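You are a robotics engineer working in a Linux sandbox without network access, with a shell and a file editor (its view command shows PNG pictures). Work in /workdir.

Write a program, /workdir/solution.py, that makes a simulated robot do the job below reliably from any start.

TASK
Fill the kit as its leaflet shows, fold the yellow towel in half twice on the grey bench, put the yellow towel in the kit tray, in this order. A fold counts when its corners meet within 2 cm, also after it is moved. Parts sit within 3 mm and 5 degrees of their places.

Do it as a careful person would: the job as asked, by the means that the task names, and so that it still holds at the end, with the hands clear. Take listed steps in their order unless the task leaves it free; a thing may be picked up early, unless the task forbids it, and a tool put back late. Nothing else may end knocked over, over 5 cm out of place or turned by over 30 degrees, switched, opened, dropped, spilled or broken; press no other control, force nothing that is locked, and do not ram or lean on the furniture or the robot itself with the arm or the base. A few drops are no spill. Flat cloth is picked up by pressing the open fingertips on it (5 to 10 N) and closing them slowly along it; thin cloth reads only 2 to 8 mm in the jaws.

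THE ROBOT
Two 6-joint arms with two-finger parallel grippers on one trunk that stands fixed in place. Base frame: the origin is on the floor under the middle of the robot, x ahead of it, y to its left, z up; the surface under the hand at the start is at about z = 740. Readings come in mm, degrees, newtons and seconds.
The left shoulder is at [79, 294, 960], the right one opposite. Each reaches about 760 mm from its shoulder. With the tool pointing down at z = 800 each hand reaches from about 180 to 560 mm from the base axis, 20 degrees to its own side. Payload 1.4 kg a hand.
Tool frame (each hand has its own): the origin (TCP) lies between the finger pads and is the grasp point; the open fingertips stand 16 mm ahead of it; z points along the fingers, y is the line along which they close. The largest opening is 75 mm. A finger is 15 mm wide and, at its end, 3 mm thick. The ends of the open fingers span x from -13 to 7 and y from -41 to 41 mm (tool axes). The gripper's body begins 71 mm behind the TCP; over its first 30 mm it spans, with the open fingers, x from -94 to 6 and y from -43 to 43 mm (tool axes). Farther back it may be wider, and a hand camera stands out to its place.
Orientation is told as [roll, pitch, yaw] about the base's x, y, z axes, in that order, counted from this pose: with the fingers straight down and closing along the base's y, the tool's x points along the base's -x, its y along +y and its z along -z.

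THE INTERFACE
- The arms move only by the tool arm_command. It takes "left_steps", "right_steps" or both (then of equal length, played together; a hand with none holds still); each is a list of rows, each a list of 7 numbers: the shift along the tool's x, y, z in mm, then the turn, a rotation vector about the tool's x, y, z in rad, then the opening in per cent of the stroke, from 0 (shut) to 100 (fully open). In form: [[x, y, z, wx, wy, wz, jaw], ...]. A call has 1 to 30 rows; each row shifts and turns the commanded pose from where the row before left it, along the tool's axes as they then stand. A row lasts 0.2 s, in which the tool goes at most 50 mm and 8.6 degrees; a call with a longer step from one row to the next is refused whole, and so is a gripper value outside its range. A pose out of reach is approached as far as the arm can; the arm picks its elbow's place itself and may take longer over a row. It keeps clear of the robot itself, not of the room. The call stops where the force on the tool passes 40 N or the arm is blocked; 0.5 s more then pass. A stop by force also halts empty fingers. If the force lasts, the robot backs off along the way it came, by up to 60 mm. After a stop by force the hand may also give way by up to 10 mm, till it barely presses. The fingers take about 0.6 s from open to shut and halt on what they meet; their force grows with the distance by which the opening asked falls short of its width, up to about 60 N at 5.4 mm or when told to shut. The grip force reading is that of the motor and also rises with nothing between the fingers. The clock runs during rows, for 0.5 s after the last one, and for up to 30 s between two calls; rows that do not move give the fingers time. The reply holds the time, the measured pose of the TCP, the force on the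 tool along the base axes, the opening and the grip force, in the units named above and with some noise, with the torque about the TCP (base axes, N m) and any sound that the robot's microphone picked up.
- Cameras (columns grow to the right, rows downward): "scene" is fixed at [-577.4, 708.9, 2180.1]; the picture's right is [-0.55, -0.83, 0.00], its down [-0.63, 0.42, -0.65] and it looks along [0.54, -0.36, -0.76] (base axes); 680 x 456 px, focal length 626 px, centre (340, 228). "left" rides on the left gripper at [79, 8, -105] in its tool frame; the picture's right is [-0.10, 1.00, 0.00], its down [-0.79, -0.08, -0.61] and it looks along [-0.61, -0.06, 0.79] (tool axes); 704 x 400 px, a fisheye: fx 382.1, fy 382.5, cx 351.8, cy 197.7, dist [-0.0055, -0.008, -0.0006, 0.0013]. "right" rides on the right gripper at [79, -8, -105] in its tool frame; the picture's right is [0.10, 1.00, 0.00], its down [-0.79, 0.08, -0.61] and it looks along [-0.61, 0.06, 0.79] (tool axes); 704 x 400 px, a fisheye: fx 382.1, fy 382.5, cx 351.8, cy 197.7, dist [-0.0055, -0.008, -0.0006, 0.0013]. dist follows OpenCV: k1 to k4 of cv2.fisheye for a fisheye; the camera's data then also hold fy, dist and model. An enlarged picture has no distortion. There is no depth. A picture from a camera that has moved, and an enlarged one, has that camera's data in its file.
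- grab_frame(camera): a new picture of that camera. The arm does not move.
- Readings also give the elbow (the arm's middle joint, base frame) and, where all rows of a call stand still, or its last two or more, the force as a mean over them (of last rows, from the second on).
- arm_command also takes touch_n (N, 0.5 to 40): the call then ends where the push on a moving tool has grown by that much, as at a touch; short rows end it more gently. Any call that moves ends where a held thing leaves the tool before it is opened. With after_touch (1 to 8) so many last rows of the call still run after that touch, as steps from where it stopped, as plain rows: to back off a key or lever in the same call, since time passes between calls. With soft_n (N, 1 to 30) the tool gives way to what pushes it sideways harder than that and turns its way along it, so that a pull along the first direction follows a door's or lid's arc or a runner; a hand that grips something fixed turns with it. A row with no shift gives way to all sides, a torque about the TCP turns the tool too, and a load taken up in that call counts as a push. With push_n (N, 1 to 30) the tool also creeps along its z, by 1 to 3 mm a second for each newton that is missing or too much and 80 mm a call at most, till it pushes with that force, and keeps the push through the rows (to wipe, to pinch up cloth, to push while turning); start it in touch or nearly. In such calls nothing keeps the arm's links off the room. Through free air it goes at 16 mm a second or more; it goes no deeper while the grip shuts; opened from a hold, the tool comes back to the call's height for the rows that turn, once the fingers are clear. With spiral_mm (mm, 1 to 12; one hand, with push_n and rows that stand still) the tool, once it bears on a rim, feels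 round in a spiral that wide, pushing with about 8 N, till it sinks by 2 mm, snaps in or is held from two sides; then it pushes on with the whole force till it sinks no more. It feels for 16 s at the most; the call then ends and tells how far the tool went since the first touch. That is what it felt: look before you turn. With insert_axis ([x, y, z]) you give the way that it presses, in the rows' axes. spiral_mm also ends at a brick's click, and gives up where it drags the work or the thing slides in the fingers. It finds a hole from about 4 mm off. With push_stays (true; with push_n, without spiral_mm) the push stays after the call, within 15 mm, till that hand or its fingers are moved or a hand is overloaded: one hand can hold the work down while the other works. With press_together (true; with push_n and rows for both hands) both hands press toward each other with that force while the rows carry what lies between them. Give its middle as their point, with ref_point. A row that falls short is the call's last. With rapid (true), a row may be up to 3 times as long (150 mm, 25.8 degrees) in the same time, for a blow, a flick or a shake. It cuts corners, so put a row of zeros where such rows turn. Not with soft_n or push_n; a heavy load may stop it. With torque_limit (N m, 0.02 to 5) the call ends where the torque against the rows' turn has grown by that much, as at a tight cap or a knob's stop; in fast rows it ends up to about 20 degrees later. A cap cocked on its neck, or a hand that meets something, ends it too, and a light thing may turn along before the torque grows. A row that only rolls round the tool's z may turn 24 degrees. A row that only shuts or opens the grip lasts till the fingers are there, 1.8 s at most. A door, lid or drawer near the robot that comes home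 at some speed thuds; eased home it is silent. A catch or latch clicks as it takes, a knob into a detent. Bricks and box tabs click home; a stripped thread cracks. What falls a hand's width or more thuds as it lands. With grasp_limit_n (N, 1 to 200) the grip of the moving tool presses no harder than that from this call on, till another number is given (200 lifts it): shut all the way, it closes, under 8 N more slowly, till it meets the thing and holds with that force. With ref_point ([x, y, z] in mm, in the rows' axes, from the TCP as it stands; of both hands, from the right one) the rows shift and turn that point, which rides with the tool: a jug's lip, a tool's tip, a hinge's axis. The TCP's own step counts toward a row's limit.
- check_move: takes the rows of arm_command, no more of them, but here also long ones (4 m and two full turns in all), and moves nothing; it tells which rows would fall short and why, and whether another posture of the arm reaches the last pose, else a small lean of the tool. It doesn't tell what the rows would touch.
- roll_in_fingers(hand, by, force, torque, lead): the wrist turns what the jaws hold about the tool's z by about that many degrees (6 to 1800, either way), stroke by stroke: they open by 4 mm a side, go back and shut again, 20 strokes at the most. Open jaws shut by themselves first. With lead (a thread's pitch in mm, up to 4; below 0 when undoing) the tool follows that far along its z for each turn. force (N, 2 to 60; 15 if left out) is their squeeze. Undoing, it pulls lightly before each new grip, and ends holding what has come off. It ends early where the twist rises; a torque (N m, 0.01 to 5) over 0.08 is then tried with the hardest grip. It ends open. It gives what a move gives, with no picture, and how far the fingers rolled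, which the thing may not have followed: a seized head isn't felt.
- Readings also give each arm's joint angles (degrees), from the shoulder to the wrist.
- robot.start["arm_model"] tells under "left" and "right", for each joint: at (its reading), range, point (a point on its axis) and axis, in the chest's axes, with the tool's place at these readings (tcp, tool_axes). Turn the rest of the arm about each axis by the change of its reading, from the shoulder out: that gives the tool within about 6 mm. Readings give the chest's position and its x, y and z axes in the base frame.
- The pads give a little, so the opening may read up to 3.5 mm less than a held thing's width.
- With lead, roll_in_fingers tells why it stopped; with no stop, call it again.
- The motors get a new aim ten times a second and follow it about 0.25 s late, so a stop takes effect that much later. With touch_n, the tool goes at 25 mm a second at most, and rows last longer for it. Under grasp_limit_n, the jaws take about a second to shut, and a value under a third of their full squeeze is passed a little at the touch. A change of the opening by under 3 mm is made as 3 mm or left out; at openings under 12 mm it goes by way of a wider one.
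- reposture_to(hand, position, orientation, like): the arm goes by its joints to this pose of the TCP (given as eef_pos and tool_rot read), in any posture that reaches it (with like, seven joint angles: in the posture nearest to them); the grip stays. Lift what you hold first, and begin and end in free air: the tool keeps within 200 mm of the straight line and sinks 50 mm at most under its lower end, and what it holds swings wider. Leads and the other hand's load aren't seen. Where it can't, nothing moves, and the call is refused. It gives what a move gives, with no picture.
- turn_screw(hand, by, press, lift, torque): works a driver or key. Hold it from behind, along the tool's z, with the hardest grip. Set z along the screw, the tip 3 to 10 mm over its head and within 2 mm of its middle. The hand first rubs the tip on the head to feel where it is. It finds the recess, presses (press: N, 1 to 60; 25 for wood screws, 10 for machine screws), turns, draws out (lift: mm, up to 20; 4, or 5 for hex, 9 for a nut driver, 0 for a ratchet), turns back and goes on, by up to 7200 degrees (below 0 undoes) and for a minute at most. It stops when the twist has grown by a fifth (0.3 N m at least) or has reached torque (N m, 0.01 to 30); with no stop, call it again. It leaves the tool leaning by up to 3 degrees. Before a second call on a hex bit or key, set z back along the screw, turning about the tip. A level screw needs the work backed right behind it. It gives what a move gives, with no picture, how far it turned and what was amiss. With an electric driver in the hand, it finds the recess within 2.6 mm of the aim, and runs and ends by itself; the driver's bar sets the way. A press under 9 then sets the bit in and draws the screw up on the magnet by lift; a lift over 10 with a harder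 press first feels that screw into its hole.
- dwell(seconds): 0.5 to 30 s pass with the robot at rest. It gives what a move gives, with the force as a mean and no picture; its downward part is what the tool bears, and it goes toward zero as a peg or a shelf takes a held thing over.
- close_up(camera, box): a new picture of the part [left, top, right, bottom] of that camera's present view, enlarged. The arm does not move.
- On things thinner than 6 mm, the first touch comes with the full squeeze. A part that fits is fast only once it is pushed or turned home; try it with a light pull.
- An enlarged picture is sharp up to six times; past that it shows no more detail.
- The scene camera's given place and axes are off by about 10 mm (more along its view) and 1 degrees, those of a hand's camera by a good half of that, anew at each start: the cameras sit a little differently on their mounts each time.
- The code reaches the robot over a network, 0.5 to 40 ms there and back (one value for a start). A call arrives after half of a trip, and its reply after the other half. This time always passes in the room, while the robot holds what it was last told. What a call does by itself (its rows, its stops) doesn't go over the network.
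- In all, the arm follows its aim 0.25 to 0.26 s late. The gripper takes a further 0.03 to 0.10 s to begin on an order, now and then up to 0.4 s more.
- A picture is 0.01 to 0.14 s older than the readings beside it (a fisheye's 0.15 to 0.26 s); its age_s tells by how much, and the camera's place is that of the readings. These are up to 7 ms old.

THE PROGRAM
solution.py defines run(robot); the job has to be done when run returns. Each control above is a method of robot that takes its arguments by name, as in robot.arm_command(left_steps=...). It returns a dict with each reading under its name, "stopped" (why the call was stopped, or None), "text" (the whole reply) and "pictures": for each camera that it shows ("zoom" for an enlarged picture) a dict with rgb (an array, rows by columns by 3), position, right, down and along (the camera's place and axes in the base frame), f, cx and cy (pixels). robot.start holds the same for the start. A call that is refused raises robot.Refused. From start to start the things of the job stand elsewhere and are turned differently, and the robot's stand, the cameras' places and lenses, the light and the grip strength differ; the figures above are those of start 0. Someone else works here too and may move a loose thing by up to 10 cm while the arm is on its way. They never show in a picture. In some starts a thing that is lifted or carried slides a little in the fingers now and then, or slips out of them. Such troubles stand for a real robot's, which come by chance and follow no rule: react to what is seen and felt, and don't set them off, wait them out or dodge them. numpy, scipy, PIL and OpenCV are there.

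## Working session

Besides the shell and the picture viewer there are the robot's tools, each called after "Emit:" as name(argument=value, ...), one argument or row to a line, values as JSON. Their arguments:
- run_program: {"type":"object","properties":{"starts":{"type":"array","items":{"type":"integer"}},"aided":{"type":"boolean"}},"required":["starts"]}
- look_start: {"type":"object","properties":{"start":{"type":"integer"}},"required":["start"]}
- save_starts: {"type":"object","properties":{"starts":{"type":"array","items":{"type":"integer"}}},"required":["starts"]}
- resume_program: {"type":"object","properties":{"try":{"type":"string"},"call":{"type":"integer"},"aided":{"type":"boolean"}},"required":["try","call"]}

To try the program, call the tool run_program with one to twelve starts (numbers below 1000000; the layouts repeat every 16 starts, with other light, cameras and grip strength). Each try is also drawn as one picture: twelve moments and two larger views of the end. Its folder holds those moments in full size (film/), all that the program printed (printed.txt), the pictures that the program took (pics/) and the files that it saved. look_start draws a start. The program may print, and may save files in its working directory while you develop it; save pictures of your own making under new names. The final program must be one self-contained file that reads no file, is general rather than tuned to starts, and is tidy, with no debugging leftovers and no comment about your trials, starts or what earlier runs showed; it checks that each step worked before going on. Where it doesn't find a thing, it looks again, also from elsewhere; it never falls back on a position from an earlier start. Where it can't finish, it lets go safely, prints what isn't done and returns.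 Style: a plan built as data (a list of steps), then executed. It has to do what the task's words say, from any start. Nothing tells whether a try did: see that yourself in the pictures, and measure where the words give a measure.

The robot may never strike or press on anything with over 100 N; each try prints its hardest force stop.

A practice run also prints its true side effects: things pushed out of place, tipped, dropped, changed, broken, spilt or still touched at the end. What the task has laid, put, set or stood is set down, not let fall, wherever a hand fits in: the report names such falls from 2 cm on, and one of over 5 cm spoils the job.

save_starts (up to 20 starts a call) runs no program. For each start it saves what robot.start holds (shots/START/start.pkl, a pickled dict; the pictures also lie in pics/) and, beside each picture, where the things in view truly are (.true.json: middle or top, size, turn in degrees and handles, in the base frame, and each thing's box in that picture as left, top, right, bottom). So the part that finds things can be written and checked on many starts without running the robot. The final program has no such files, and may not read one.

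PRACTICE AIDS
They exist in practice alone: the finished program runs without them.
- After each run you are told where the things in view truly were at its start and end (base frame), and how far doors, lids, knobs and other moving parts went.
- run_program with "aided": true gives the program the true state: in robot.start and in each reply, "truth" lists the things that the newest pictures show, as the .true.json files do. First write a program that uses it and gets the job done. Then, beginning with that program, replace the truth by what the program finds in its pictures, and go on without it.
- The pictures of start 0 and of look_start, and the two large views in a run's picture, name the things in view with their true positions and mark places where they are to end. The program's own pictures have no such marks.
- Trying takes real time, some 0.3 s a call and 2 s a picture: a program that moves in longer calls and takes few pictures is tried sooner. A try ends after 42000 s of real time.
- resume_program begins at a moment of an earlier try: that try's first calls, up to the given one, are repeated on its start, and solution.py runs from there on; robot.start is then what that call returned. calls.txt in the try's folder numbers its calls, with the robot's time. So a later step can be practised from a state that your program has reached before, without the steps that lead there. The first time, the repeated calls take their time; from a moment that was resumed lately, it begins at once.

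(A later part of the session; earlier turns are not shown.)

```bash
cd /workdir; cat src/g_towel.py
```

```text
# ---------------------------------------------------------------- seeing the towel

TOWEL_SIDES = (315.0, 335.0)
TOWEL_SIDE = np.mean(TOWEL_SIDES)
# An outline's corners are rounded, so its diagonal falls a little short of the cloth's.
TOWEL_DIAGONAL = np.hypot(*TOWEL_SIDES) - 7
LAYER = 1.15
CELL = 2.0


@dataclass
class Corner:
    """A corner of an outline: its tip, where its two sides would meet, their angle and the heading that halves it."""

    tip: np.ndarray
    apex: np.ndarray
    angle: float
    inward: float

    @property
    def bluntness(self):
        return float((self.tip - self.apex) @ toward(self.inward))

    @property
    def doubt(self):
        """How unlike one of the towel's own corners it is."""
        return abs(self.angle - 88) / (15 if self.angle > 88 else 30) + max(self.bluntness - 6, 0) / 5


class Shape:
    """The towel's outline on the bench: points a cell apart, running anticlockwise, and its share of the open towel's area."""

    def __init__(self, mask, origin, trailing, convex, ignored):
        self.trailing = trailing
        contours = cv2.findContours(np.uint8(mask), cv2.RETR_EXTERNAL, cv2.CHAIN_APPROX_NONE)[0]
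        contour = max(contours, key=cv2.contourArea)
        contour = cv2.convexHull(contour, clockwise=True) if convex else contour
        points = origin + CELL * contour[:, 0, ::-1]
        run = np.cumsum(length(points - np.roll(points, 1, 0)))
        points = [np.interp(np.arange(0, run[-1], CELL), run, axis, period=run[-1]) for axis in points.T]
        self.points = ndimage.gaussian_filter1d(points, 1.2, mode="wrap").T
        self.free = ~ndimage.maximum_filter(ignored, 7)[tuple(np.int32((self.points - origin) / CELL).T)]
        self.share = cv2.contourArea(contour) * (CELL / TOWEL_SIDE) ** 2

    def depth(self, points):
        """How far inside the outline each point lies."""
        return np.array([cv2.pointPolygonTest(np.float32(self.points), point, True) for point in points.tolist()])

    def chords(self, inset):
        """Pairs of places along the trailing rim, those first that span the longest straight piece of it.

        Cloth that has hung and been trailed ends in its own hems on that side, never in a crease.
        """
        places = grid(self.points.min(0), self.points.max(0), 3).reshape(-1, 2)
        places, chords = places[self.depth(places) > inset], []
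        for outward, slack in itertools.product(self.trailing + np.arange(-76, 77, 4), (8, 20, 40, 70) if len(places) else ()):
            rim = places[places @ toward(outward) > (places @ toward(outward)).max() - slack]
            ends = rim[np.argmax(rim @ toward(outward + np.array([-65, 65])).T, 0)]
            span, depths = length(ends[1] - ends[0]), self.depth(np.linspace(*ends, 20)) - inset
            if span > 105:
                chords.append((min(span, 840 - 2 * span) - 2.5 * depths.max() + depths.min(), ends))
        return [ends for _, ends in sorted(chords, key=lambda chord: -chord[0])]

    def corners(self):
        def chord(first, last):
            return unit(np.roll(self.points, -last, 0) - np.roll(self.points, -first, 0))

        bend = wrapped(heading(chord(0, 14)) - heading(chord(-14, 0)))
        corners = []
        for k in np.flatnonzero((bend > 28) & (bend == ndimage.maximum_filter1d(bend, 31, mode="wrap"))):
            near, before, after = np.roll(self.points, 12 - k, 0)[:25], chord(-28, -12)[k], chord(12, 28)[k]
            angle = 180 - wrapped(heading(after) - heading(before))
            inward = heading(after) + angle / 2
            apex = near[0] + before * np.linalg.lstsq(np.c_[before, after], near[-1] - near[0], rcond=0.1)[0][0]
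            corners.append(Corner(near[np.argmin(near @ toward(inward))], apex, angle, inward))
        return corners

    def quadrangle(self):
        """The corners of the outline's rectangle, anticlockwise from the right end of the crease."""
        frame, size, _ = self.rectangle()
        apexes = apply(frame, raised(size / 2 * [[-1, -1], [1, -1], [1, 1], [-1, 1]]))[:, :2]
        return [Corner(self.points[np.argmin(self.points @ toward(inward))], apex, 90, inward)
                for apex, inward in zip(apexes, heading(frame[:3, 0]) + np.arange(45, 360, 90))]

    def dog_ear(self, corner):
        """How much broader the outline is at this corner than a tip that lies out can make it."""
        end = self.points[(self.points - corner.tip) @ toward(corner.inward) < 6]
        return np.ptp(end @ toward(corner.inward + 90)) - 31

    def extent(self, frame, y):
        """Where the outline crosses the line that runs along the frame's x at this y."""
        points = apply(inverse(frame), raised(self.points))
        xs = points[abs(points[:, 1] - y) < 22, 0]
        return np.percentile(xs[xs < xs.mean()], 35), np.percentile(xs[xs > xs.mean()], 65)

    def rectangle(self):
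        """The rectangle along the outline's sides: its frame, its size and how far the outline strays from it."""
        middle, size, yaw = cv2.minAreaRect(np.float32(self.points))

        def strays(values):
            x, y, _ = apply(inverse(pose(raised(values[:2]), yawed(values[2]))), raised(self.points[self.free])).T
            return outside(abs(x) - values[3] / 2, abs(y) - values[4] / 2)

        usual = self.trailing + wrapped(yaw - self.trailing, 90)
        size = size[::-1] if round((yaw - usual) / 90) % 2 else size
        best = least_squares(strays, [*middle, usual, *size], loss="cauchy", f_scale=2.0).x
        return pose(raised(best[:2]), yawed(best[2])), best[3:], abs(strays(best)).max()


def local_mean(values, mask, spread):
    weights = cv2.GaussianBlur(np.float32(mask), (0, 0), spread / CELL)
    return cv2.GaussianBlur(np.float32(values * mask), (0, 0), spread / CELL) / (weights + 1e-9)


def towel_cells(work, view, cells, steepness):
    """Which cells of the bench this picture shows, and which of them the towel covers."""
    for order, frame in known_frames(work, None).items():
        view.hide(body_points(order.kind, frame, 3), 2)
    for arm in work.arms:
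        for hull in gripper_hulls(arm.width) + [arm.outline(0)[-12:-4]]:
            if apply(inverse(view.frame) @ arm.tool, hull)[:, 2].min() > 40:
                view.hide(apply(arm.tool, hull), 6)
        for middle in arm.balls(arm.tool[None])[0, -7:]:
            if apply(inverse(view.frame), middle)[2] > 70:
                view.hide(middle + 55 * np.r_[view.frame[:3, :2].T, -view.frame[:3, :2].T], 6)
    pixels, picture = view.project(cells), balanced(work, view)
    colours = sample(picture, pixels)
    seen = (sample(view.clear, pixels) > 0.99) & (unit(view.eye - cells)[..., 2] > steepness)
    seen &= work.leaflet_room(cells) > 4
    view.hide(tray_box(work.tray), 3)
    off_tray, off_bench = sample(view.clear, pixels) > 0.99, cells[..., 0] < BENCH[0, 0] + 4
    on_bench = seen & off_tray & ~off_bench
    saturation = length(chroma(colours)) * seen
    dyed = on_bench & (saturation > 0.55 * np.median(np.r_[saturation[on_bench & (saturation > 0.33)], 0.6]))
    dyed = cv2.morphologyEx(np.uint8(dyed), cv2.MORPH_OPEN, np.ones((3, 3))) > 0
    away = ndimage.distance_transform_edt(~dyed) * CELL
    red, green, blue = np.moveaxis(colours, -1, 0)
    white = np.zeros_like(dyed)
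    for channel, brightest in zip((green, blue), picture.max((0, 1))[1:]):
        bench = local_mean(channel, on_bench & (away > 12), 20)
        white |= on_bench & (away < 22) & (channel > np.clip((bench + brightest) / 2, 1.06 * bench, 1.22 * bench))
    # The tray's wood is yellowish too, but pale where it is lit; the floor is as red as the towel's print.
    yellowness = np.maximum(green - blue, (red - green) * ~off_bench) * seen
    cloth = dyed | white | (~on_bench & (yellowness > 0.62 * np.median(np.r_[yellowness[yellowness > 0.5], [0.8] * 500])))
    mended = cv2.morphologyEx(np.uint8(cloth), cv2.MORPH_CLOSE, cv2.getStructuringElement(cv2.MORPH_ELLIPSE, (31, 15)), borderValue=0)
    return seen, cloth | (seen & off_bench & (mended > 0))


def see_towel(work, level=2.0, convex=False, beyond=None):
    """Look at the towel from above, first where it is expected, till all its outline is seen.

    With the frame `beyond` the right hand stays where it is, and only the cloth ahead of that frame counts.
    """
    cells = raised(grid(*BENCH + [[-64, 4], [-4, -4]], CELL), level)
    ignored = np.zeros(cells.shape[:2], bool) if beyond is None else apply(inverse(beyond), cells)[..., 0] < 0
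    unknown = (work.leaflet_room(cells) > 12) & (parts_room(work, cells, None) > 40) & ~ignored
    mask, votes = np.zeros(cells.shape[:2], bool), np.zeros(cells.shape[:2])
    wanted = work.towel_area
    for _ in range(10):
        wanted = wanted[work.random.permutation(len(wanted))[:80]]
        arm = work.left
        if beyond is None:
            arm = min(work.arms, key=lambda arm: length(wanted.mean(0) + [0, 200, 0] - arm.shoulder))
            work.park(work.other(arm))
        if not work.face(arm, wanted, border=14, within=650, steepness=0.72).any() and mask.any():
            break
        work.tag = 'towel'
        seen, cloth = towel_cells(work, work.look(arm), cells, 0.55)
        votes, unknown = votes + 2 * cloth - seen, unknown & ~seen
        mask = ndimage.binary_fill_holes(ndimage.binary_closing(votes > 0, iterations=2)) & ~ignored
        labels, _ = ndimage.label(ndimage.binary_opening(mask, iterations=2))
        sizes = np.bincount(labels.ravel(), minlength=2)[1:] * CELL ** 2
        mask = (labels == np.argmax(sizes) + 1) & (sizes.max() > 2500)
        away = ndimage.distance_transform_edt(~mask) * CELL * mask.any()
        if (unknown & ~mask & (away < 7)).sum() < 10:
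            break
        wanted = cells[unknown & (away < 70)]
    if not mask.any():
        raise Failure("the towel is nowhere to be seen")
    work.towel = Shape(mask, cells[0, 0, :2], work.towel_trailing, convex, ignored)
    work.towel_area = cells[(away > 10) & (away < 20)]
    VIEWS[-1].update(shape=work.towel.points)
    show(work)
```

```bash
cd /workdir; cat src/h_cloth.py
```

```text
# ---------------------------------------------------------------- handling cloth

PINCH_FORCE, PINCH_SPAN, PINCH_INSET = 7.0, 58.0, 36.0
# Turns of a hand about the axes of a hanger, those that disturb the cloth least coming first.
NUDGE_COST = np.array([1, 0.3, 1.3])
NUDGES = np.array(sorted(itertools.product(range(-72, 73, 8), repeat=3), key=lambda angles: length(NUDGE_COST * angles)))
IMPOSSIBLE = 1000


def tip_pose(place, axes):
    """The hand's pose with the lowest edge of its fingertips at this place."""
    drop = np.minimum(axes[..., 2, 0] * 7, axes[..., 2, 0] * -13)
    return pose(place - FINGERTIP * axes[..., 2] - drop[..., None] * UP, axes)


def hand_room(work, arm, tools, opening=20.0):
    """How freely the hand can take each pose; negative where it cannot."""
    room = np.minimum(arm.slack(tools) - 2, arm.body_room(tools) - 8)
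    shape = hand_points(arm, opening)
    points, margin = apply_each(tools[room > 0], shape), np.where(shape[:, 2] > -20, -10, 8)
    rooms = [points[..., 2] - margin, work.leaflet_room(points) - 10, work.tray_room(points) - margin / 2,
             parts_room(work, points, None) - 4]
    room[room > 0] = np.minimum(room[room > 0], np.min(rooms, (0, 2), initial=10))
    return room


def cheapest(choices):
    """Given each hand's poses with their costs: the best set in which the arms keep apart, and its cost."""
    picks = {arm: np.argsort(costs)[:90] for arm, (_, costs) in choices.items()}
    tools, costs = ([choices[arm][column][pick] for arm, pick in picks.items()] for column in (0, 1))
    total = costs[0]
    if len(choices) == 2:
        total = np.add.outer(*costs) + crowding(arms_apart(*zip(choices, tools)) / 3 - 7)
    best = np.unravel_index(np.argmin(total), total.shape)
    return {arm: poses[k] for arm, poses, k in zip(choices, tools, best)}, total[best]


def crowding(room):
    """The cost of having so little room."""
    return 5 * np.maximum(5 - room, 0) + IMPOSSIBLE * (room <= 0)


def eased(work, tools, bar=np.eye(4)):
    """The poses nearest to these that the hands can take with their fingertips in the same places."""
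    for count, enough in ((1, 15), (300, IMPOSSIBLE), (len(NUDGES), np.inf)):
        turns = bar[:3, :3] @ turn(np.radians(NUDGES[:count])) @ bar[:3, :3].T
        choices = {}
        for arm, tool in tools.items():
            poses = pose(apply(tool, FINGERTIP * UP), turns @ tool[:3, :3]) @ pose(-FINGERTIP * UP)
            choices[arm] = poses, length(NUDGES[:count] * NUDGE_COST) + crowding(hand_room(work, arm, poses))
        best, cost = cheapest(choices)
        if cost < enough:
            break
    return best


def glide(work, stations, step, rest=0, bar=np.eye(4)):
    """Take the fingertips through these sets of poses, the hands turning only as far as they must."""
    path = [{arm: arm.aim for arm in stations[0]}]
    for station in stations:
        tools = eased(work, station, bar)
        if max(gap(path[-1][arm], tools[arm])[1] for arm in tools) > 12:
            path.append(eased(work, {arm: blend(path[-1][arm], tools[arm], 0.5) for arm in tools}, bar))
        path.append(tools)
    work.move({arm: [tools[arm] for tools in path[1:]] for arm in path[0]}, step, rest)
    if max(gap(arm.tool, tool)[0] for arm, tool in path[-1].items()) > 35:
        raise Failure("the hands did not get where they were sent")


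def pinches(work, arm, place, axes, yaws):
    """Poses with their costs for a pinch along one of the headings `axes`, the middle one for choice.

    The hand faces roughly one of the `yaws`.
    """
    axis, yaw, lean = (values.ravel() for values in np.meshgrid(axes, yaws, np.arange(-30, 55, 3)))
    tools = tip_pose(place, hand_axes(axis + 90 * np.sign(wrapped(yaw - axis)), lean))
    room = np.minimum(hand_room(work, arm, tools, 55), arm.slack(shifted(tools, 40 * UP)))
    return tools, abs(lean) + 1.7 * abs(axis - np.mean(axes)) + 12 * abs(arm.angles_for(tools)[:, 5]) + crowding(room)


def plan_pinch(work, places, axes, yaws, play=0, hands=None):
    """The best hands and poses for pinches at one or two places on the bench, or None."""
    places, slews = raised(places), np.arange(-play, play + 1, 10)
    places[:, 2] = TRAY_FLOOR * (work.tray_room(places + UP) < 0)
    teams = [arms for arms in itertools.permutations(hands or work.arms, len(places))
             if (places[0] - places[-1]) @ (arms[0].shoulder - arms[-1].shoulder) >= 0]
    plans = [cheapest({arm: pinches(work, arm, place, axis + slews, yaw)
                       for arm, place, axis, yaw in zip(arms, places, axes, yaws)}) for arms in teams]
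    tools, cost = min(plans, key=lambda plan: plan[1])
    return tools if cost < IMPOSSIBLE else None


def holds(arm):
    return arm.squeeze > 1.2 and arm.width > 1.5


def hover(work, tools, opening):
    """Bring the open hands over these poses, each from its own side."""
    for arm in work.arms:
        if arm not in tools:
            work.park(arm)
    above = eased(work, {arm: work.outward(arm, shifted(tools[arm], 85 * UP), 120 * (len(tools) - 1)) for arm in tools})
    for arm in sorted(above, key=work.is_parked):
        arm.jaw = opening
        work.reach(arm, above[arm], 120)
    work.move({arm: [shifted(tool, 55 * UP)] for arm, tool in tools.items()}, step=20, rest=1)


def pinch(work, tools, opening=PINCH_SPAN, tolerance=20):
    """Press the open fingertips on the cloth and gather it into a ridge; a hand that misses tries again, opened wider."""
    hover(work, tools, opening)
    for _ in range(3):
        near = {arm: shifted(tool, 10 * UP) for arm, tool in tools.items()}
        work.move({arm: [tool] for arm, tool in near.items()}, step=20, rest=1)
        work.settle(near, tolerance)
        work.move({arm: [shifted(arm.aim, -9 * UP)] for arm in tools}, step=6)
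        log('touch', *[(inverse(t) @ a.tool @ pose(16 * UP))[:3, 3] - 16 * UP for a, t in tools.items()], SETTLE[-3:])
        work.bear_down(tools, PINCH_FORCE)
        log('press', *[(inverse(t) @ a.tool @ pose(16 * UP))[:3, 3] - 16 * UP for a, t in tools.items()])
        clamp(work, tools)
        tools = {arm: tool for arm, tool in tools.items() if not holds(arm)}
        if not tools:
            return
        full(work, *tools)
        work.move({arm: [shifted(tool, 25 * UP)] for arm, tool in tools.items()}, step=12)
        work.set_jaws({arm: STROKE for arm in tools})
    raise Failure("the fingers did not catch the cloth")


def work_jaws(work, arms, opening, anchor=None):
    """Take the jaws slowly to this opening; the finger nearer to the point `anchor` stays in its place."""
    count, paths, openings = int(max(abs(arm.jaw - opening) for arm in arms) / 4.4) + 1, {}, {}
    for arm in arms:
        way = arm.aim[:3, 1] * [1, 1, abs(arm.aim[2, 1]) > 0.4]
        way *= 0 if anchor is None else np.sign(way @ (anchor - arm.aim[:3, 3]))
        openings[arm] = [*np.linspace(arm.jaw, opening, count)[1:], opening, opening]
        paths[arm] = [shifted(arm.aim, (arm.jaw - jaw) / 2 * way) for jaw in openings[arm]]
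    work.follow(paths, openings, grasp_limit_n=9)


def clamp(work, arms, anchor=None):
    """Shut the jaws gently on the cloth, and harder where it resists."""
    work_jaws(work, arms, 0, anchor)
    log('pinch', *[(a.hand[0], a.width) for a in arms])
    wads = {arm: 0 for arm in arms if arm.width > 7}
    if wads:
        work.set_jaws(wads, grasp_limit_n=35)
        log('wad', *[a.width for a in wads])


class Hanger:
    """The hands that hold the cloth, moved as one rigid bar.

    The bar's frame lies midway between the fingertips, with y along the bar; the cloth trails along x.
    """

    def __init__(self, work, arms, trailing):
        tips = [apply(arm.tool, FINGERTIP * UP) for arm in arms]
        if len(tips) == 2:
            trailing += wrapped(heading(tips[0] - tips[1]) + 90 - trailing, 180)
        self.work = work
        self.frame = pose(raised(np.mean(tips, 0)), yawed(trailing))
        self.hands = {arm: inverse(at_height(self.frame, tip[2])) @ arm.tool for arm, tip in zip(arms, tips)}
        self.sides = {arm: np.sign(round(apply(hand, FINGERTIP * UP)[1])) for arm, hand in self.hands.items()}

    @property
    def place(self):
        return self.frame[:2, 3]

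    @property
    def loaded(self):
        return all(map(holds, self.hands))

    def go(self, frames, step=25.0, rest=0):
        """Carry the bar through these frames."""
        spans = [(*ends, int(max(np.divide(gap(*ends), (170, 35)))) + 1) for ends in zip([self.frame, *frames], frames)]
        frames = [blend(first, second, (k + 1) / count) for first, second, count in spans for k in range(count)]
        glide(self.work, [{arm: frame @ hand for arm, hand in self.hands.items()} for frame in frames], step, rest, frames[-1])
        self.frame = frames[-1]

    def widen(self, distance):
        self.hands = {arm: shifted(hand, [0, self.sides[arm] * distance / 2, 0]) for arm, hand in self.hands.items()}

    def turn_hands(self, axes):
        """Turn each hand about its fingertips to these axes of the bar's frame."""
        self.hands = {arm: pose(apply(hand, FINGERTIP * UP), axes[arm]) @ pose(-FINGERTIP * UP) for arm, hand in self.hands.items()}

    def tighten(self):
        """Draw the hands apart till the cloth holds them back; returns how far apart they are then."""
        for _ in range(10):
            self.widen(24)
            self.go([self.frame], 6, 1)
            asked, span = (length(np.subtract(*(apply(tool, FINGERTIP * UP) for tool in tools)))
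                           for tools in (self.hands.values(), [arm.tool for arm in self.hands]))
            if asked - span > 11 or not self.loaded:
                break
        log('taut', asked, span)
        self.widen(span - asked - 3)
        return span

    def trail(self, end, stations, step):
        """Trail the cloth onto the bench toward the frame `end`; a station is a distance from it, a height and a tilt."""
        frames = [end @ twist([x, 0, z, 0, -tilt, 0]) for x, z, tilt in stations]
        self.go(frames[:1], 22, 4)
        log('bar', tips(self.work, levelled(self.frame)), rel(levelled(self.frame)))
        say(self.work, 'hung')
        self.go(frames[1:], step, 1)
        say(self.work, 'laid')
        self.work.expect_towel(end, [-50, -180], [stations[0][1] + 20, 180])

    def withdraw(self):
        """Rise from the cloth and feel that none of it has stayed between the fingers."""
        self.widen(90)
        self.go([at_height(levelled(self.frame), 110)])
        self.work.set_jaws({arm: 0 for arm in self.hands}, grasp_limit_n=200)
        say(self.work, 'free')
        if any(map(holds, self.hands)):
            raise Failure("the cloth clings to the fingers")

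    def lay_out(self, end, hang, run):
        """Lay out cloth that hangs that far down over the distance `run`, and smooth out the pinched ridges.

        The hands come down toward the cloth, so that a drooping corner is not tucked under; that leaves a pleat.
        """
        beyond = end @ pose([40, 0, 0])
        tools = {arm: beyond @ hand for arm, hand in self.hands.items()}
        tools, cost = cheapest({arm: pinches(self.work, arm, raised(apply(tool, FINGERTIP * UP)),
                                             heading(tool[:3, 1]) + np.arange(-60, 61, 10), heading(tool[:3, 1]) - 90)
                                for arm, tool in tools.items()})
        log('release', round(cost), told(tools))
        self.hands = {arm: inverse(beyond) @ tool for arm, tool in tools.items()}
        stations = [(run, hang + 30), (run - 30, hang - 10), (0.8 * hang, 0.75 * hang), (0.48 * hang, 0.45 * hang), (20, 55)]
        self.trail(end, [(min(x, run), z, 0) for x, z in stations], 25)
        self.widen(-16)
        self.go([end @ pose([30, 0, 36]), end @ pose([60, 0, 3])], 7)
        self.work.bear_down(self.hands, 4)
        work_jaws(self.work, self.hands, STROKE, apply(end, [hang, 0, 0]))
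        say(self.work, 'open')
        self.go([end @ pose(45 * UP)], 12)
        self.withdraw()

    def double(self, end, hang, run, clearance, tilt):
        """Lift cloth by its middle till its halves hang together, and draw it down flat over the distance `run`.

        The ends brush the bench for a long way first, so that no corner is tucked under.
        """
        self.go([at_height(self.frame, z) for z in (60, hang + 35)], 15)
        log('lifted', told({arm: arm.tool for arm in self.hands}), tips(self.work, levelled(self.frame)), rel(levelled(self.frame)))
        self.go([end @ pose([run, 0, hang + 30])], 22)
        stations = [(run, hang + clearance, 0), (run - 20, hang - 3, 0), (run - 75, hang - 27, 0.2), (20, 18, 1), (0, 9, 1)]
        self.trail(end, np.array(stations) * [1, 1, tilt], 15)


def smooth(work, tips, slack, middle):
    """Draw two opposite corners of the open towel apart by `slack`, and brush their tips outward and flat.

    The corner that lies nearer to the point `middle` goes farther.
    """
    ways = unit(tips - tips[::-1])
    axis = heading(ways[0])
    tools = plan_pinch(work, tips - 34 * ways, [axis] * 2, [(axis - 90, axis + 90)] * 2, 60)
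    if tools is None:
        raise Failure("the towel's corners cannot be reached")
    log('smooth', told(tools), round(slack))
    draws = np.clip(slack / 2 + ways @ (middle - tips.mean(0)), 0, slack)

    def station(distances, z):
        shifts = raised(np.c_[distances] * ways, z)
        return eased(work, {arm: shifted(tool, shift) for (arm, tool), shift in zip(tools.items(), shifts)})

    def pressing(distances):
        return {arm: arm.preloaded(tool, -5 * UP) for arm, tool in station(distances, 0).items()}

    hover(work, tools, 0)
    for stations in ([station(0, 15), station(0, 2), pressing(0), pressing(0), pressing(draws)],
                     [station(draws + x, z) for x, z in ((0, 6), (30, 5), (28, 1))] + [pressing(draws + 28)]):
        work.move({arm: [poses[arm] for poses in stations] for arm in tools}, step=8, rest=1)
        say(work, 'stroked')
    glide(work, [station(draws + 28, z) for z in (20, 90)], 20)


def pat(work, corner):
    """Press a corner of the cloth flat."""
    place = corner.apex + 18 * toward(corner.inward)
    tools = plan_pinch(work, [place], [corner.inward], [corner.inward + np.array([-90, 90])], 80)
    if tools:
        hover(work, tools, 0)
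        work.move({arm: [shifted(tool, 4 * UP)] for arm, tool in tools.items()}, 7, 1)
        work.bear_down(tools, 4)
        work.move({arm: [shifted(tool, 60 * UP)] for arm, tool in tools.items()}, step=12)
```

```bash
cd /workdir; cat src/i_fold.py src/j_plan.py; ls src
```

```text
# ---------------------------------------------------------------- folding the towel

def ahead(work, x, y, yaw=0.0):
    """The frame on the bench that faces as the robot does, so far ahead and to the left of the point between its shoulders."""
    return pose(raised((work.left.shoulder + work.right.shoulder) / 2), yawed(work.facing)) @ pose([x, y, 0], yawed(yaw))


def open_ground(work):
    """How far ahead the middle of the open towel has to lie, to be clear of the bench's edge."""
    return max(apply(inverse(ahead(work, 0, 0)), raised(BENCH[0]))[0] * 0.75 + 240, 360)


def slide_tray(work, goal):
    """Take the tray by its side wall and slide it to this pose."""
    arm, wall = work.right, np.array([-15, TRAY_WALL / 2 - TRAY_HALF[1], 11])
    work.park(work.left)
    for _ in range(4):
        refind_tray(work, arm)
        distance, angle = gap(work.tray, goal)
        if distance < 12 and angle < 5:
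            return
        leans = np.arange(-20, 45, 4)
        grips = tip_pose(wall, hand_axes(0, leans))
        room = np.min([hand_room(work, arm, tray @ grips, 30) for tray in (work.tray, goal)], 0)
        grip = grips[np.argmax(np.minimum(room, 1) - 0.01 * abs(leans))]
        arm.jaw = 30
        work.swing(arm, shifted(work.tray @ grip, 35 * UP))
        work.move({arm: [work.tray @ grip]}, step=10)
        work.set_jaws({arm: 0}, grasp_limit_n=40)
        if arm.width > TRAY_WALL / 3:
            work.move({arm: [goal @ grip]}, step=12, rest=1)
            work.settle({arm: goal @ grip}, 4)
            work.bear_down([arm], 0)
            work.tray = levelled(arm.tool @ inverse(grip))
        work.set_jaws({arm: 30})
        work.move({arm: [shifted(arm.tool, 50 * UP)]}, step=15)
    raise Failure("the tray would not slide")


def make_room(work):
    """Slide the tray to the right, out of the way of the towel."""
    y = np.clip(ahead(work, 380, -400)[1, 3], BENCH[0, 1] + 0.75 * TRAY_HALF[1], 0)
    slide_tray(work, pose([0, y, 0]))


def trail_out(work):
    """Lift the towel by the corner that stands out most, or failing that anywhere, and trail it out across the bench.

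    What only the right hand can reach is just brought over to the left one.
    """
    shape = work.towel
    middle = shape.points.mean(0)
    corners = sorted(shape.corners(), key=lambda corner: corner.doubt - length(corner.tip - middle) / 20 + work.random.uniform())
    spots = [(corner.tip, corner.inward) for corner in corners] + [(tip, heading(middle - tip)) for tip in shape.points[::30]]
    for arm, (tip, inward) in itertools.product(work.arms, spots):
        side = np.sign(wrapped(inward - work.facing))
        tools = plan_pinch(work, [tip + 46 * toward(inward)], [inward], [inward - 90 * side], 40, [arm])
        if tools:
            break
    else:
        raise Failure("the towel cannot be reached")
    log('trail', told(tools), tip, round(inward))
    pinch(work, tools)
    hanger, hang = Hanger(work, tools, inward), 1.28 * TOWEL_SIDE
    end = ahead(work, 370, -110, 90) if side > 0 else ahead(work, 430, 400, -105)
    hanger.go([at_height(blend(hanger.frame, end @ pose([hang, 0, 0]), 0.4), 180)])
    hanger.lay_out(end, hang, hang + 50)


def hang_out(work, tools, inward):
    """Lift the towel by two spots of its rim, stretch it and lay it down again, toward the robot or away from it."""
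    pinch(work, tools)
    work.hangings += 1
    hanger, hang = Hanger(work, tools, inward), TOWEL_SIDE - 50
    middle = ahead(work, open_ground(work), 50, 180 * (abs(wrapped(inward - work.facing)) > 90))
    hanger.go([at_height(blend(hanger.frame, middle, share), share * (hang + 70)) for share in (0.35, 1)])
    middle = work.outward(work.left, middle, max(hanger.tighten() / 2 - 150, 0))
    hanger.lay_out(middle @ pose([-105, 0, 0]), hang, hang + 50)


def rim_grips(work):
    """Pinches for both hands on the towel's trailing rim, with the heading from them into the cloth; or None."""
    for ends in work.towel.chords(PINCH_INSET)[:40]:
        inward = heading(ends[1] - ends[0]) + 90
        slant = wrapped(inward - work.facing, 180)
        tools = abs(slant) < 70 and plan_pinch(work, ends, [inward - 35, inward + 35], [work.facing + slant] * 2, 30)
        if tools:
            log('pair', ends.round().ravel(), round(length(ends[1] - ends[0])), round(inward), told(tools))
            return tools, inward
    return None


def leeway(work):
    """By how much a flaw in the outline is forgiven, once it has outlasted many hangings."""
    return 2.5 * max(work.hangings - 5, 0)


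def lies_open(work):
    """Whether all four corners of the towel lie out, whatever pleats are left where it was held."""
    first, *trailed, last = work.towel.quadrangle()
    breadth = min(length(trailed[0].tip - trailed[1].tip) - 12, length(first.tip - last.tip))
    return work.towel.share > 0.72 and max(TOWEL_SIDE - 42 - breadth, *map(work.towel.dog_ear, trailed)) < leeway(work)


def spread_towel(work):
    """Lift the towel and lay it out again till it lies open."""
    see_towel(work)
    for _ in range(7):
        grips = work.towel.share > 0.32 and rim_grips(work)
        if grips:
            hang_out(work, *grips)
        else:
            trail_out(work)
        see_towel(work)
        if lies_open(work):
            return
        mark(work)
    raise Failure("the towel does not lie open yet")


def smooth_towel(work):
    """Draw the open towel flat along its diagonals, till its outline is the full rectangle.

    A corner that stays turned in lies under the cloth, where no stroke reaches it.
    """
    strokes = np.zeros(2)
    while True:
        corners = work.towel.quadrangle()
        tips = np.array([corner.tip for corner in corners])
        slacks = TOWEL_DIAGONAL - length(tips[:2] - tips[2:])
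        dog_ears = np.reshape([work.towel.dog_ear(corner) > leeway(work) for corner in corners], (2, 2)).any(0)
        log('slacks', slacks, dog_ears * 1)
        if max(*slacks, work.towel.rectangle()[2] - 1) < 10 + strokes.sum() + leeway(work) and not dog_ears.any():
            closeups(work)
            return
        if strokes.sum() == 4 or (dog_ears * strokes > (slacks > 20)).any():
            raise Failure("the towel does not lie flat")
        diagonal = np.argmax(slacks + 15 * dog_ears - 5 * strokes)
        smooth(work, tips[diagonal::2], max(slacks[diagonal] + 6, 0), ahead(work, open_ground(work), 50)[:2, 3])
        strokes[diagonal] += 1
        see_towel(work)


def fold_once(work):
    """Lift the towel by its middle line with both hands and lay it down doubled, the crease toward the robot."""
    frame, size, _ = work.towel.rectangle()
    width, depth = TOWEL_SIDES if size[1] < TOWEL_SIDE - 2 else TOWEL_SIDES[::-1]
    places, axis = [], heading(frame[:3, 0])
    for y in (36 - width / 2, width / 2 - 36):
        held, trailed = work.towel.extent(frame, y)
        # What is missing of the length lies mostly in pleats where the towel was held.
        places.append(apply(frame, [(held + trailed) / 2 - (depth - trailed + held) / 4, y, 0]))
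    tools = plan_pinch(work, places, [axis] * 2, [(axis - 90, axis + 90)] * 2, 10)
    if tools is None:
        raise Failure("the open towel cannot be reached")
    pinch(work, tools, 50, 2)
    log('F1', told(tools), tips(work, frame), rel(frame))
    work.towel_size = np.array([depth / 2, width])
    hanger = Hanger(work, work.arms, work.facing)
    hanger.widen(8)
    end = ahead(work, open_ground(work) / 2 + 105, 10)
    hanger.double(end, depth / 2 - 20, 225, 12, 40)
    work.set_jaws({arm: 18 for arm in work.arms})
    hanger.go([end @ twist([-35, 0, 35, 0, -40, 0])], 12)
    hanger.withdraw()


def raise_ridge(work):
    """Pinch the doubled towel at the middle of its crease and draw that back, which raises a ridge through both layers.

    A pinch anywhere else would catch only the upper layer.
    """
    arm, (frame, (width, _), _) = work.right, work.towel.rectangle()
    bite, *stations = ({arm: frame @ tip_pose([x - width / 2, 0, z], hand_axes(0, 15))} for x, z in ((16, 0), (16, 36), (-24, 36)))
    log('F2', told(bite), rel(frame))
    pinch(work, bite, 56, 2)
    glide(work, stations, 9, 1)
    work_jaws(work, [arm], 40)
    log('ridge', tips(work, frame)[1], rel(frame))
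    full(work, arm)
    work.move({arm: [shifted(arm.aim, 60 * UP)]}, step=15)
    see_towel(work, 3.0)
    if work.towel.rectangle()[1][1] > work.towel_size[1] - 45:
        raise Failure("no ridge has risen")


def way_in(work, distance, z):
    """Where the right hand holds the folded towel at this distance from its place in the bay."""
    return work.tray @ pose(BAY_MIDDLE + [12, distance - 56, z], yawed(90))


def fold_again(work):
    """Lift the doubled towel by its ridge and lay it down doubled again, the new crease toward the tray."""
    arm, (frame, size, _), (width, depth) = work.right, work.towel.rectangle(), work.towel_size
    end, leans = way_in(work, 228, 3), np.arange(0, 41, 4)
    start = end @ pose([205, 0, 140], yawed(-90))
    grips = tip_pose([16, 2, 13], hand_axes(0, leans))
    room = np.min([hand_room(work, arm, place @ grips) for place in (frame, start)], 0)
    grip = frame @ grips[np.argmax(np.minimum(room, 3) - 0.01 * leans)]
    hover(work, {arm: grip}, 62)
    work.move({arm: [grip]}, 9, 1)
    work.settle({arm: grip})
    full(work, arm)
    clamp(work, [arm])
    log('grip', told({arm: grip}), tips(work, frame)[1], rel(frame))
    full(work, arm)
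    if arm.width < 3.4 * LAYER:
        raise Failure("the fingers did not catch both layers")
    work.towel_size = np.array([depth / 2, width])
    Hanger(work, [arm], heading(frame[:3, 1])).double(end, size[1] / 2 + 6, 205, 14, 44)
    work_jaws(work, [arm], 20, arm.tool[:3, 3] - 100 * UP)
    full(work, arm)


def check_fold(work):
    """See that the towel's outline is the rectangle that the first fold should have left."""
    see_towel(work, 3.0)
    _, size, stray = work.towel.rectangle()
    closeups(work)
    if abs(size - work.towel_size).max() > 14 or stray > 12:
        raise Failure("the towel's corners do not meet")


def check_stack(work):
    """See that the twice folded towel has straight and square edges where it lies free of the right hand."""
    hand = pose(raised(apply(work.right.tool, FINGERTIP * UP)), yawed(work.towel_trailing))
    see_towel(work, 5.0, beyond=hand @ pose([45, 0, 0]))
    _, size, stray = work.towel.rectangle()
    closeups(work)
    if abs(size - work.towel_size)[1] > 14 or stray > 12:
        raise Failure("the towel's corners do not meet")


def stow_towel(work):
    """Take the folded towel by its crease and draw it over the tray's wall into the bay."""
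    arm = work.right
    work.park(work.left)
    clamp(work, [arm], arm.tool[:3, 3] - 100 * UP)
    if not holds(arm):
        raise Failure("the fingers did not catch the folded towel")
    hanger = Hanger(work, [arm], heading(way_in(work, 0, 0)[:3, 0]))
    hanger.go([way_in(work, *station) for station in ((240, 50), (205, 86), (135, 86), (65, 58), (0, 24))], 12, 1)
    work_jaws(work, hanger.hands, 20, hanger.frame[:3, 3] - 100 * UP)
    hanger.go([hanger.frame @ pose([-x, 0, z]) for x, z in ((40, 20), (65, 58))], 8)
    say(work, 'out')
    work.expect_towel(work.tray @ pose(BAY_MIDDLE, yawed(90)), [-130, -120], [130, 120])


def pat_towel(work):
    """Press the four stacked corners flat."""
    see_towel(work, TRAY_FLOOR + 5, convex=True)
    pat(work, work.towel.quadrangle()[1])


def check_tray(work):
    """See that the towel lies inside the tray's bay, still folded."""
    see_towel(work, TRAY_FLOOR + 5, convex=True)
    _, size, stray = work.towel.rectangle()
    closeups(work)
    if abs(apply(inverse(work.tray), raised(work.towel.points)) - BAY_MIDDLE).max() > TRAY_HALF[1]:
        raise Failure("the towel is not inside the bay")
    if abs(size - work.towel_size).max() > 18 or stray > 18:
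        raise Failure("the towel has come unfolded")


def fetch_tray(work):
    """Slide the tray back to where it was found."""
    if gap(work.tray, np.eye(4))[0] > 12:
        slide_tray(work, np.eye(4))


# ---------------------------------------------------------------- the plan

def let_go(work):
    """Lower whatever the hands hold, release it and rise clear."""
    for arm in work.arms:
        arm.forget_command()
    laden = [arm for arm in work.arms if holds(arm)]
    if laden:
        overhang = BENCH[0, 0] + 150 - min(arm.tool[0, 3] for arm in laden)
        if work.towel is not None and overhang > 0:
            busy = [arm for arm in work.arms if not work.is_parked(arm)]
            work.move({arm: [shifted(arm.tool, [overhang, 0, 10])] for arm in busy or laden}, step=20)
        lowered = {arm: [at_height(arm.tool, min(arm.tool[2, 3], GRIP_HEIGHT - PAD_AHEAD))] for arm in laden}
        work.move(lowered, step=10, touch_n=12)
        work.set_jaws({arm: arm.width + JAW_SPARE if work.towel is None else 60 for arm in laden})
    low = [arm for arm in work.arms if arm.tool[2, 3] < 80]
    if low:
        work.move({arm: [drawn_back(arm.tool), at_height(work.outward(arm, drawn_back(arm.tool), 60 * (len(low) - 1)), 110)]
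                   for arm in low}, step=12)
    part_arms(work)


def part_arms(work):
    """Take the arms apart in small steps, each the way that gains most room."""
    shifts = 30 * np.array(list(itertools.product((-1, 0, 1), (-1, 0, 1), (0, 1))))
    for arm, other in [work.arms, work.arms[::-1]] * 5:
        tools = shifted(arm.tool, shifts)
        room = arms_apart((arm, tools), (other, other.tool[None]))[:, 0]
        if room.min() > 20:
            return
        work.move({arm: [tools[np.argmax(room - crowding(hand_room(work, arm, tools)))]]}, step=15)


def clear_hands(work):
    for arm in work.arms:
        work.park(arm)


@dataclass(frozen=True)
class Step:
    """One step of the plan. When it fails, the work is taken up again `back` steps before it."""

    task: str
    action: Callable
    arguments: tuple = ()
    back: int = 0
    tries: int = 2


JOB = [
    Step("find the kit tray", find_tray),
    Step("calibrate the left arm", calibrate_arm, ("left",)),
    Step("calibrate the right arm", calibrate_arm, ("right",)),
    Step("find the leaflet", find_leaflet),
    Step("read the leaflet", read_leaflet, back=1),
    Step("find the kit's parts", find_parts),
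    Step("put the ink jars in their pockets", fill_pockets, ("jar",), back=1, tries=3),
    Step("put the stamps in their pockets", fill_pockets, ("stamp",), back=2, tries=3),
    Step("check the kit", check_kit, back=3, tries=3),
    Step("slide the tray aside", make_room),
    Step("spread the towel", spread_towel, tries=8),
    Step("smooth the towel", smooth_towel, back=1, tries=12),
    Step("fold the towel once", fold_once, back=2, tries=5),
    Step("check the first fold", check_fold, back=3, tries=6),
    Step("raise a ridge across the doubled towel", raise_ridge, back=1, tries=5),
    Step("fold the towel again", fold_again, back=5, tries=5),
    Step("check the second fold", check_stack, back=6, tries=6),
    Step("put the towel in the tray", stow_towel, back=7, tries=6),
    Step("pat the towel's corners flat", pat_towel),
    Step("check the towel in the tray", check_tray, back=9, tries=4),
]
TIDYING = [
    Step("slide the tray back", fetch_tray),
    Step("take the hands clear", clear_hands),
]


def execute(work, plan):
    """Work through the plan; returns the steps that are left undone."""
    position, failures = 0, Counter()
    while position < len(plan):
        step = plan[position]
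        try:
            step.action(work, *step.arguments)
            position += 1
        except (Failure, work.robot.Refused) as trouble:
            print(f"Trouble in the step '{step.task}': {trouble}.")
            let_go(work)
            failures[step] += 1
            if failures[step] == step.tries:
                break
            position -= step.back
    return plan[position:]


def run(robot):
    work = Workplace(robot)
    undone = execute(work, JOB) + execute(work, TIDYING)
    print("Not done: " + "; ".join(step.task for step in undone) if undone else "The job is done.")
a_base.py
b_tray.py
c_cell.py
d_parts.py
e_leaflet.py
f_kit.py
g_towel.py
h_cloth.py
i_fold.py
j_plan.py
```

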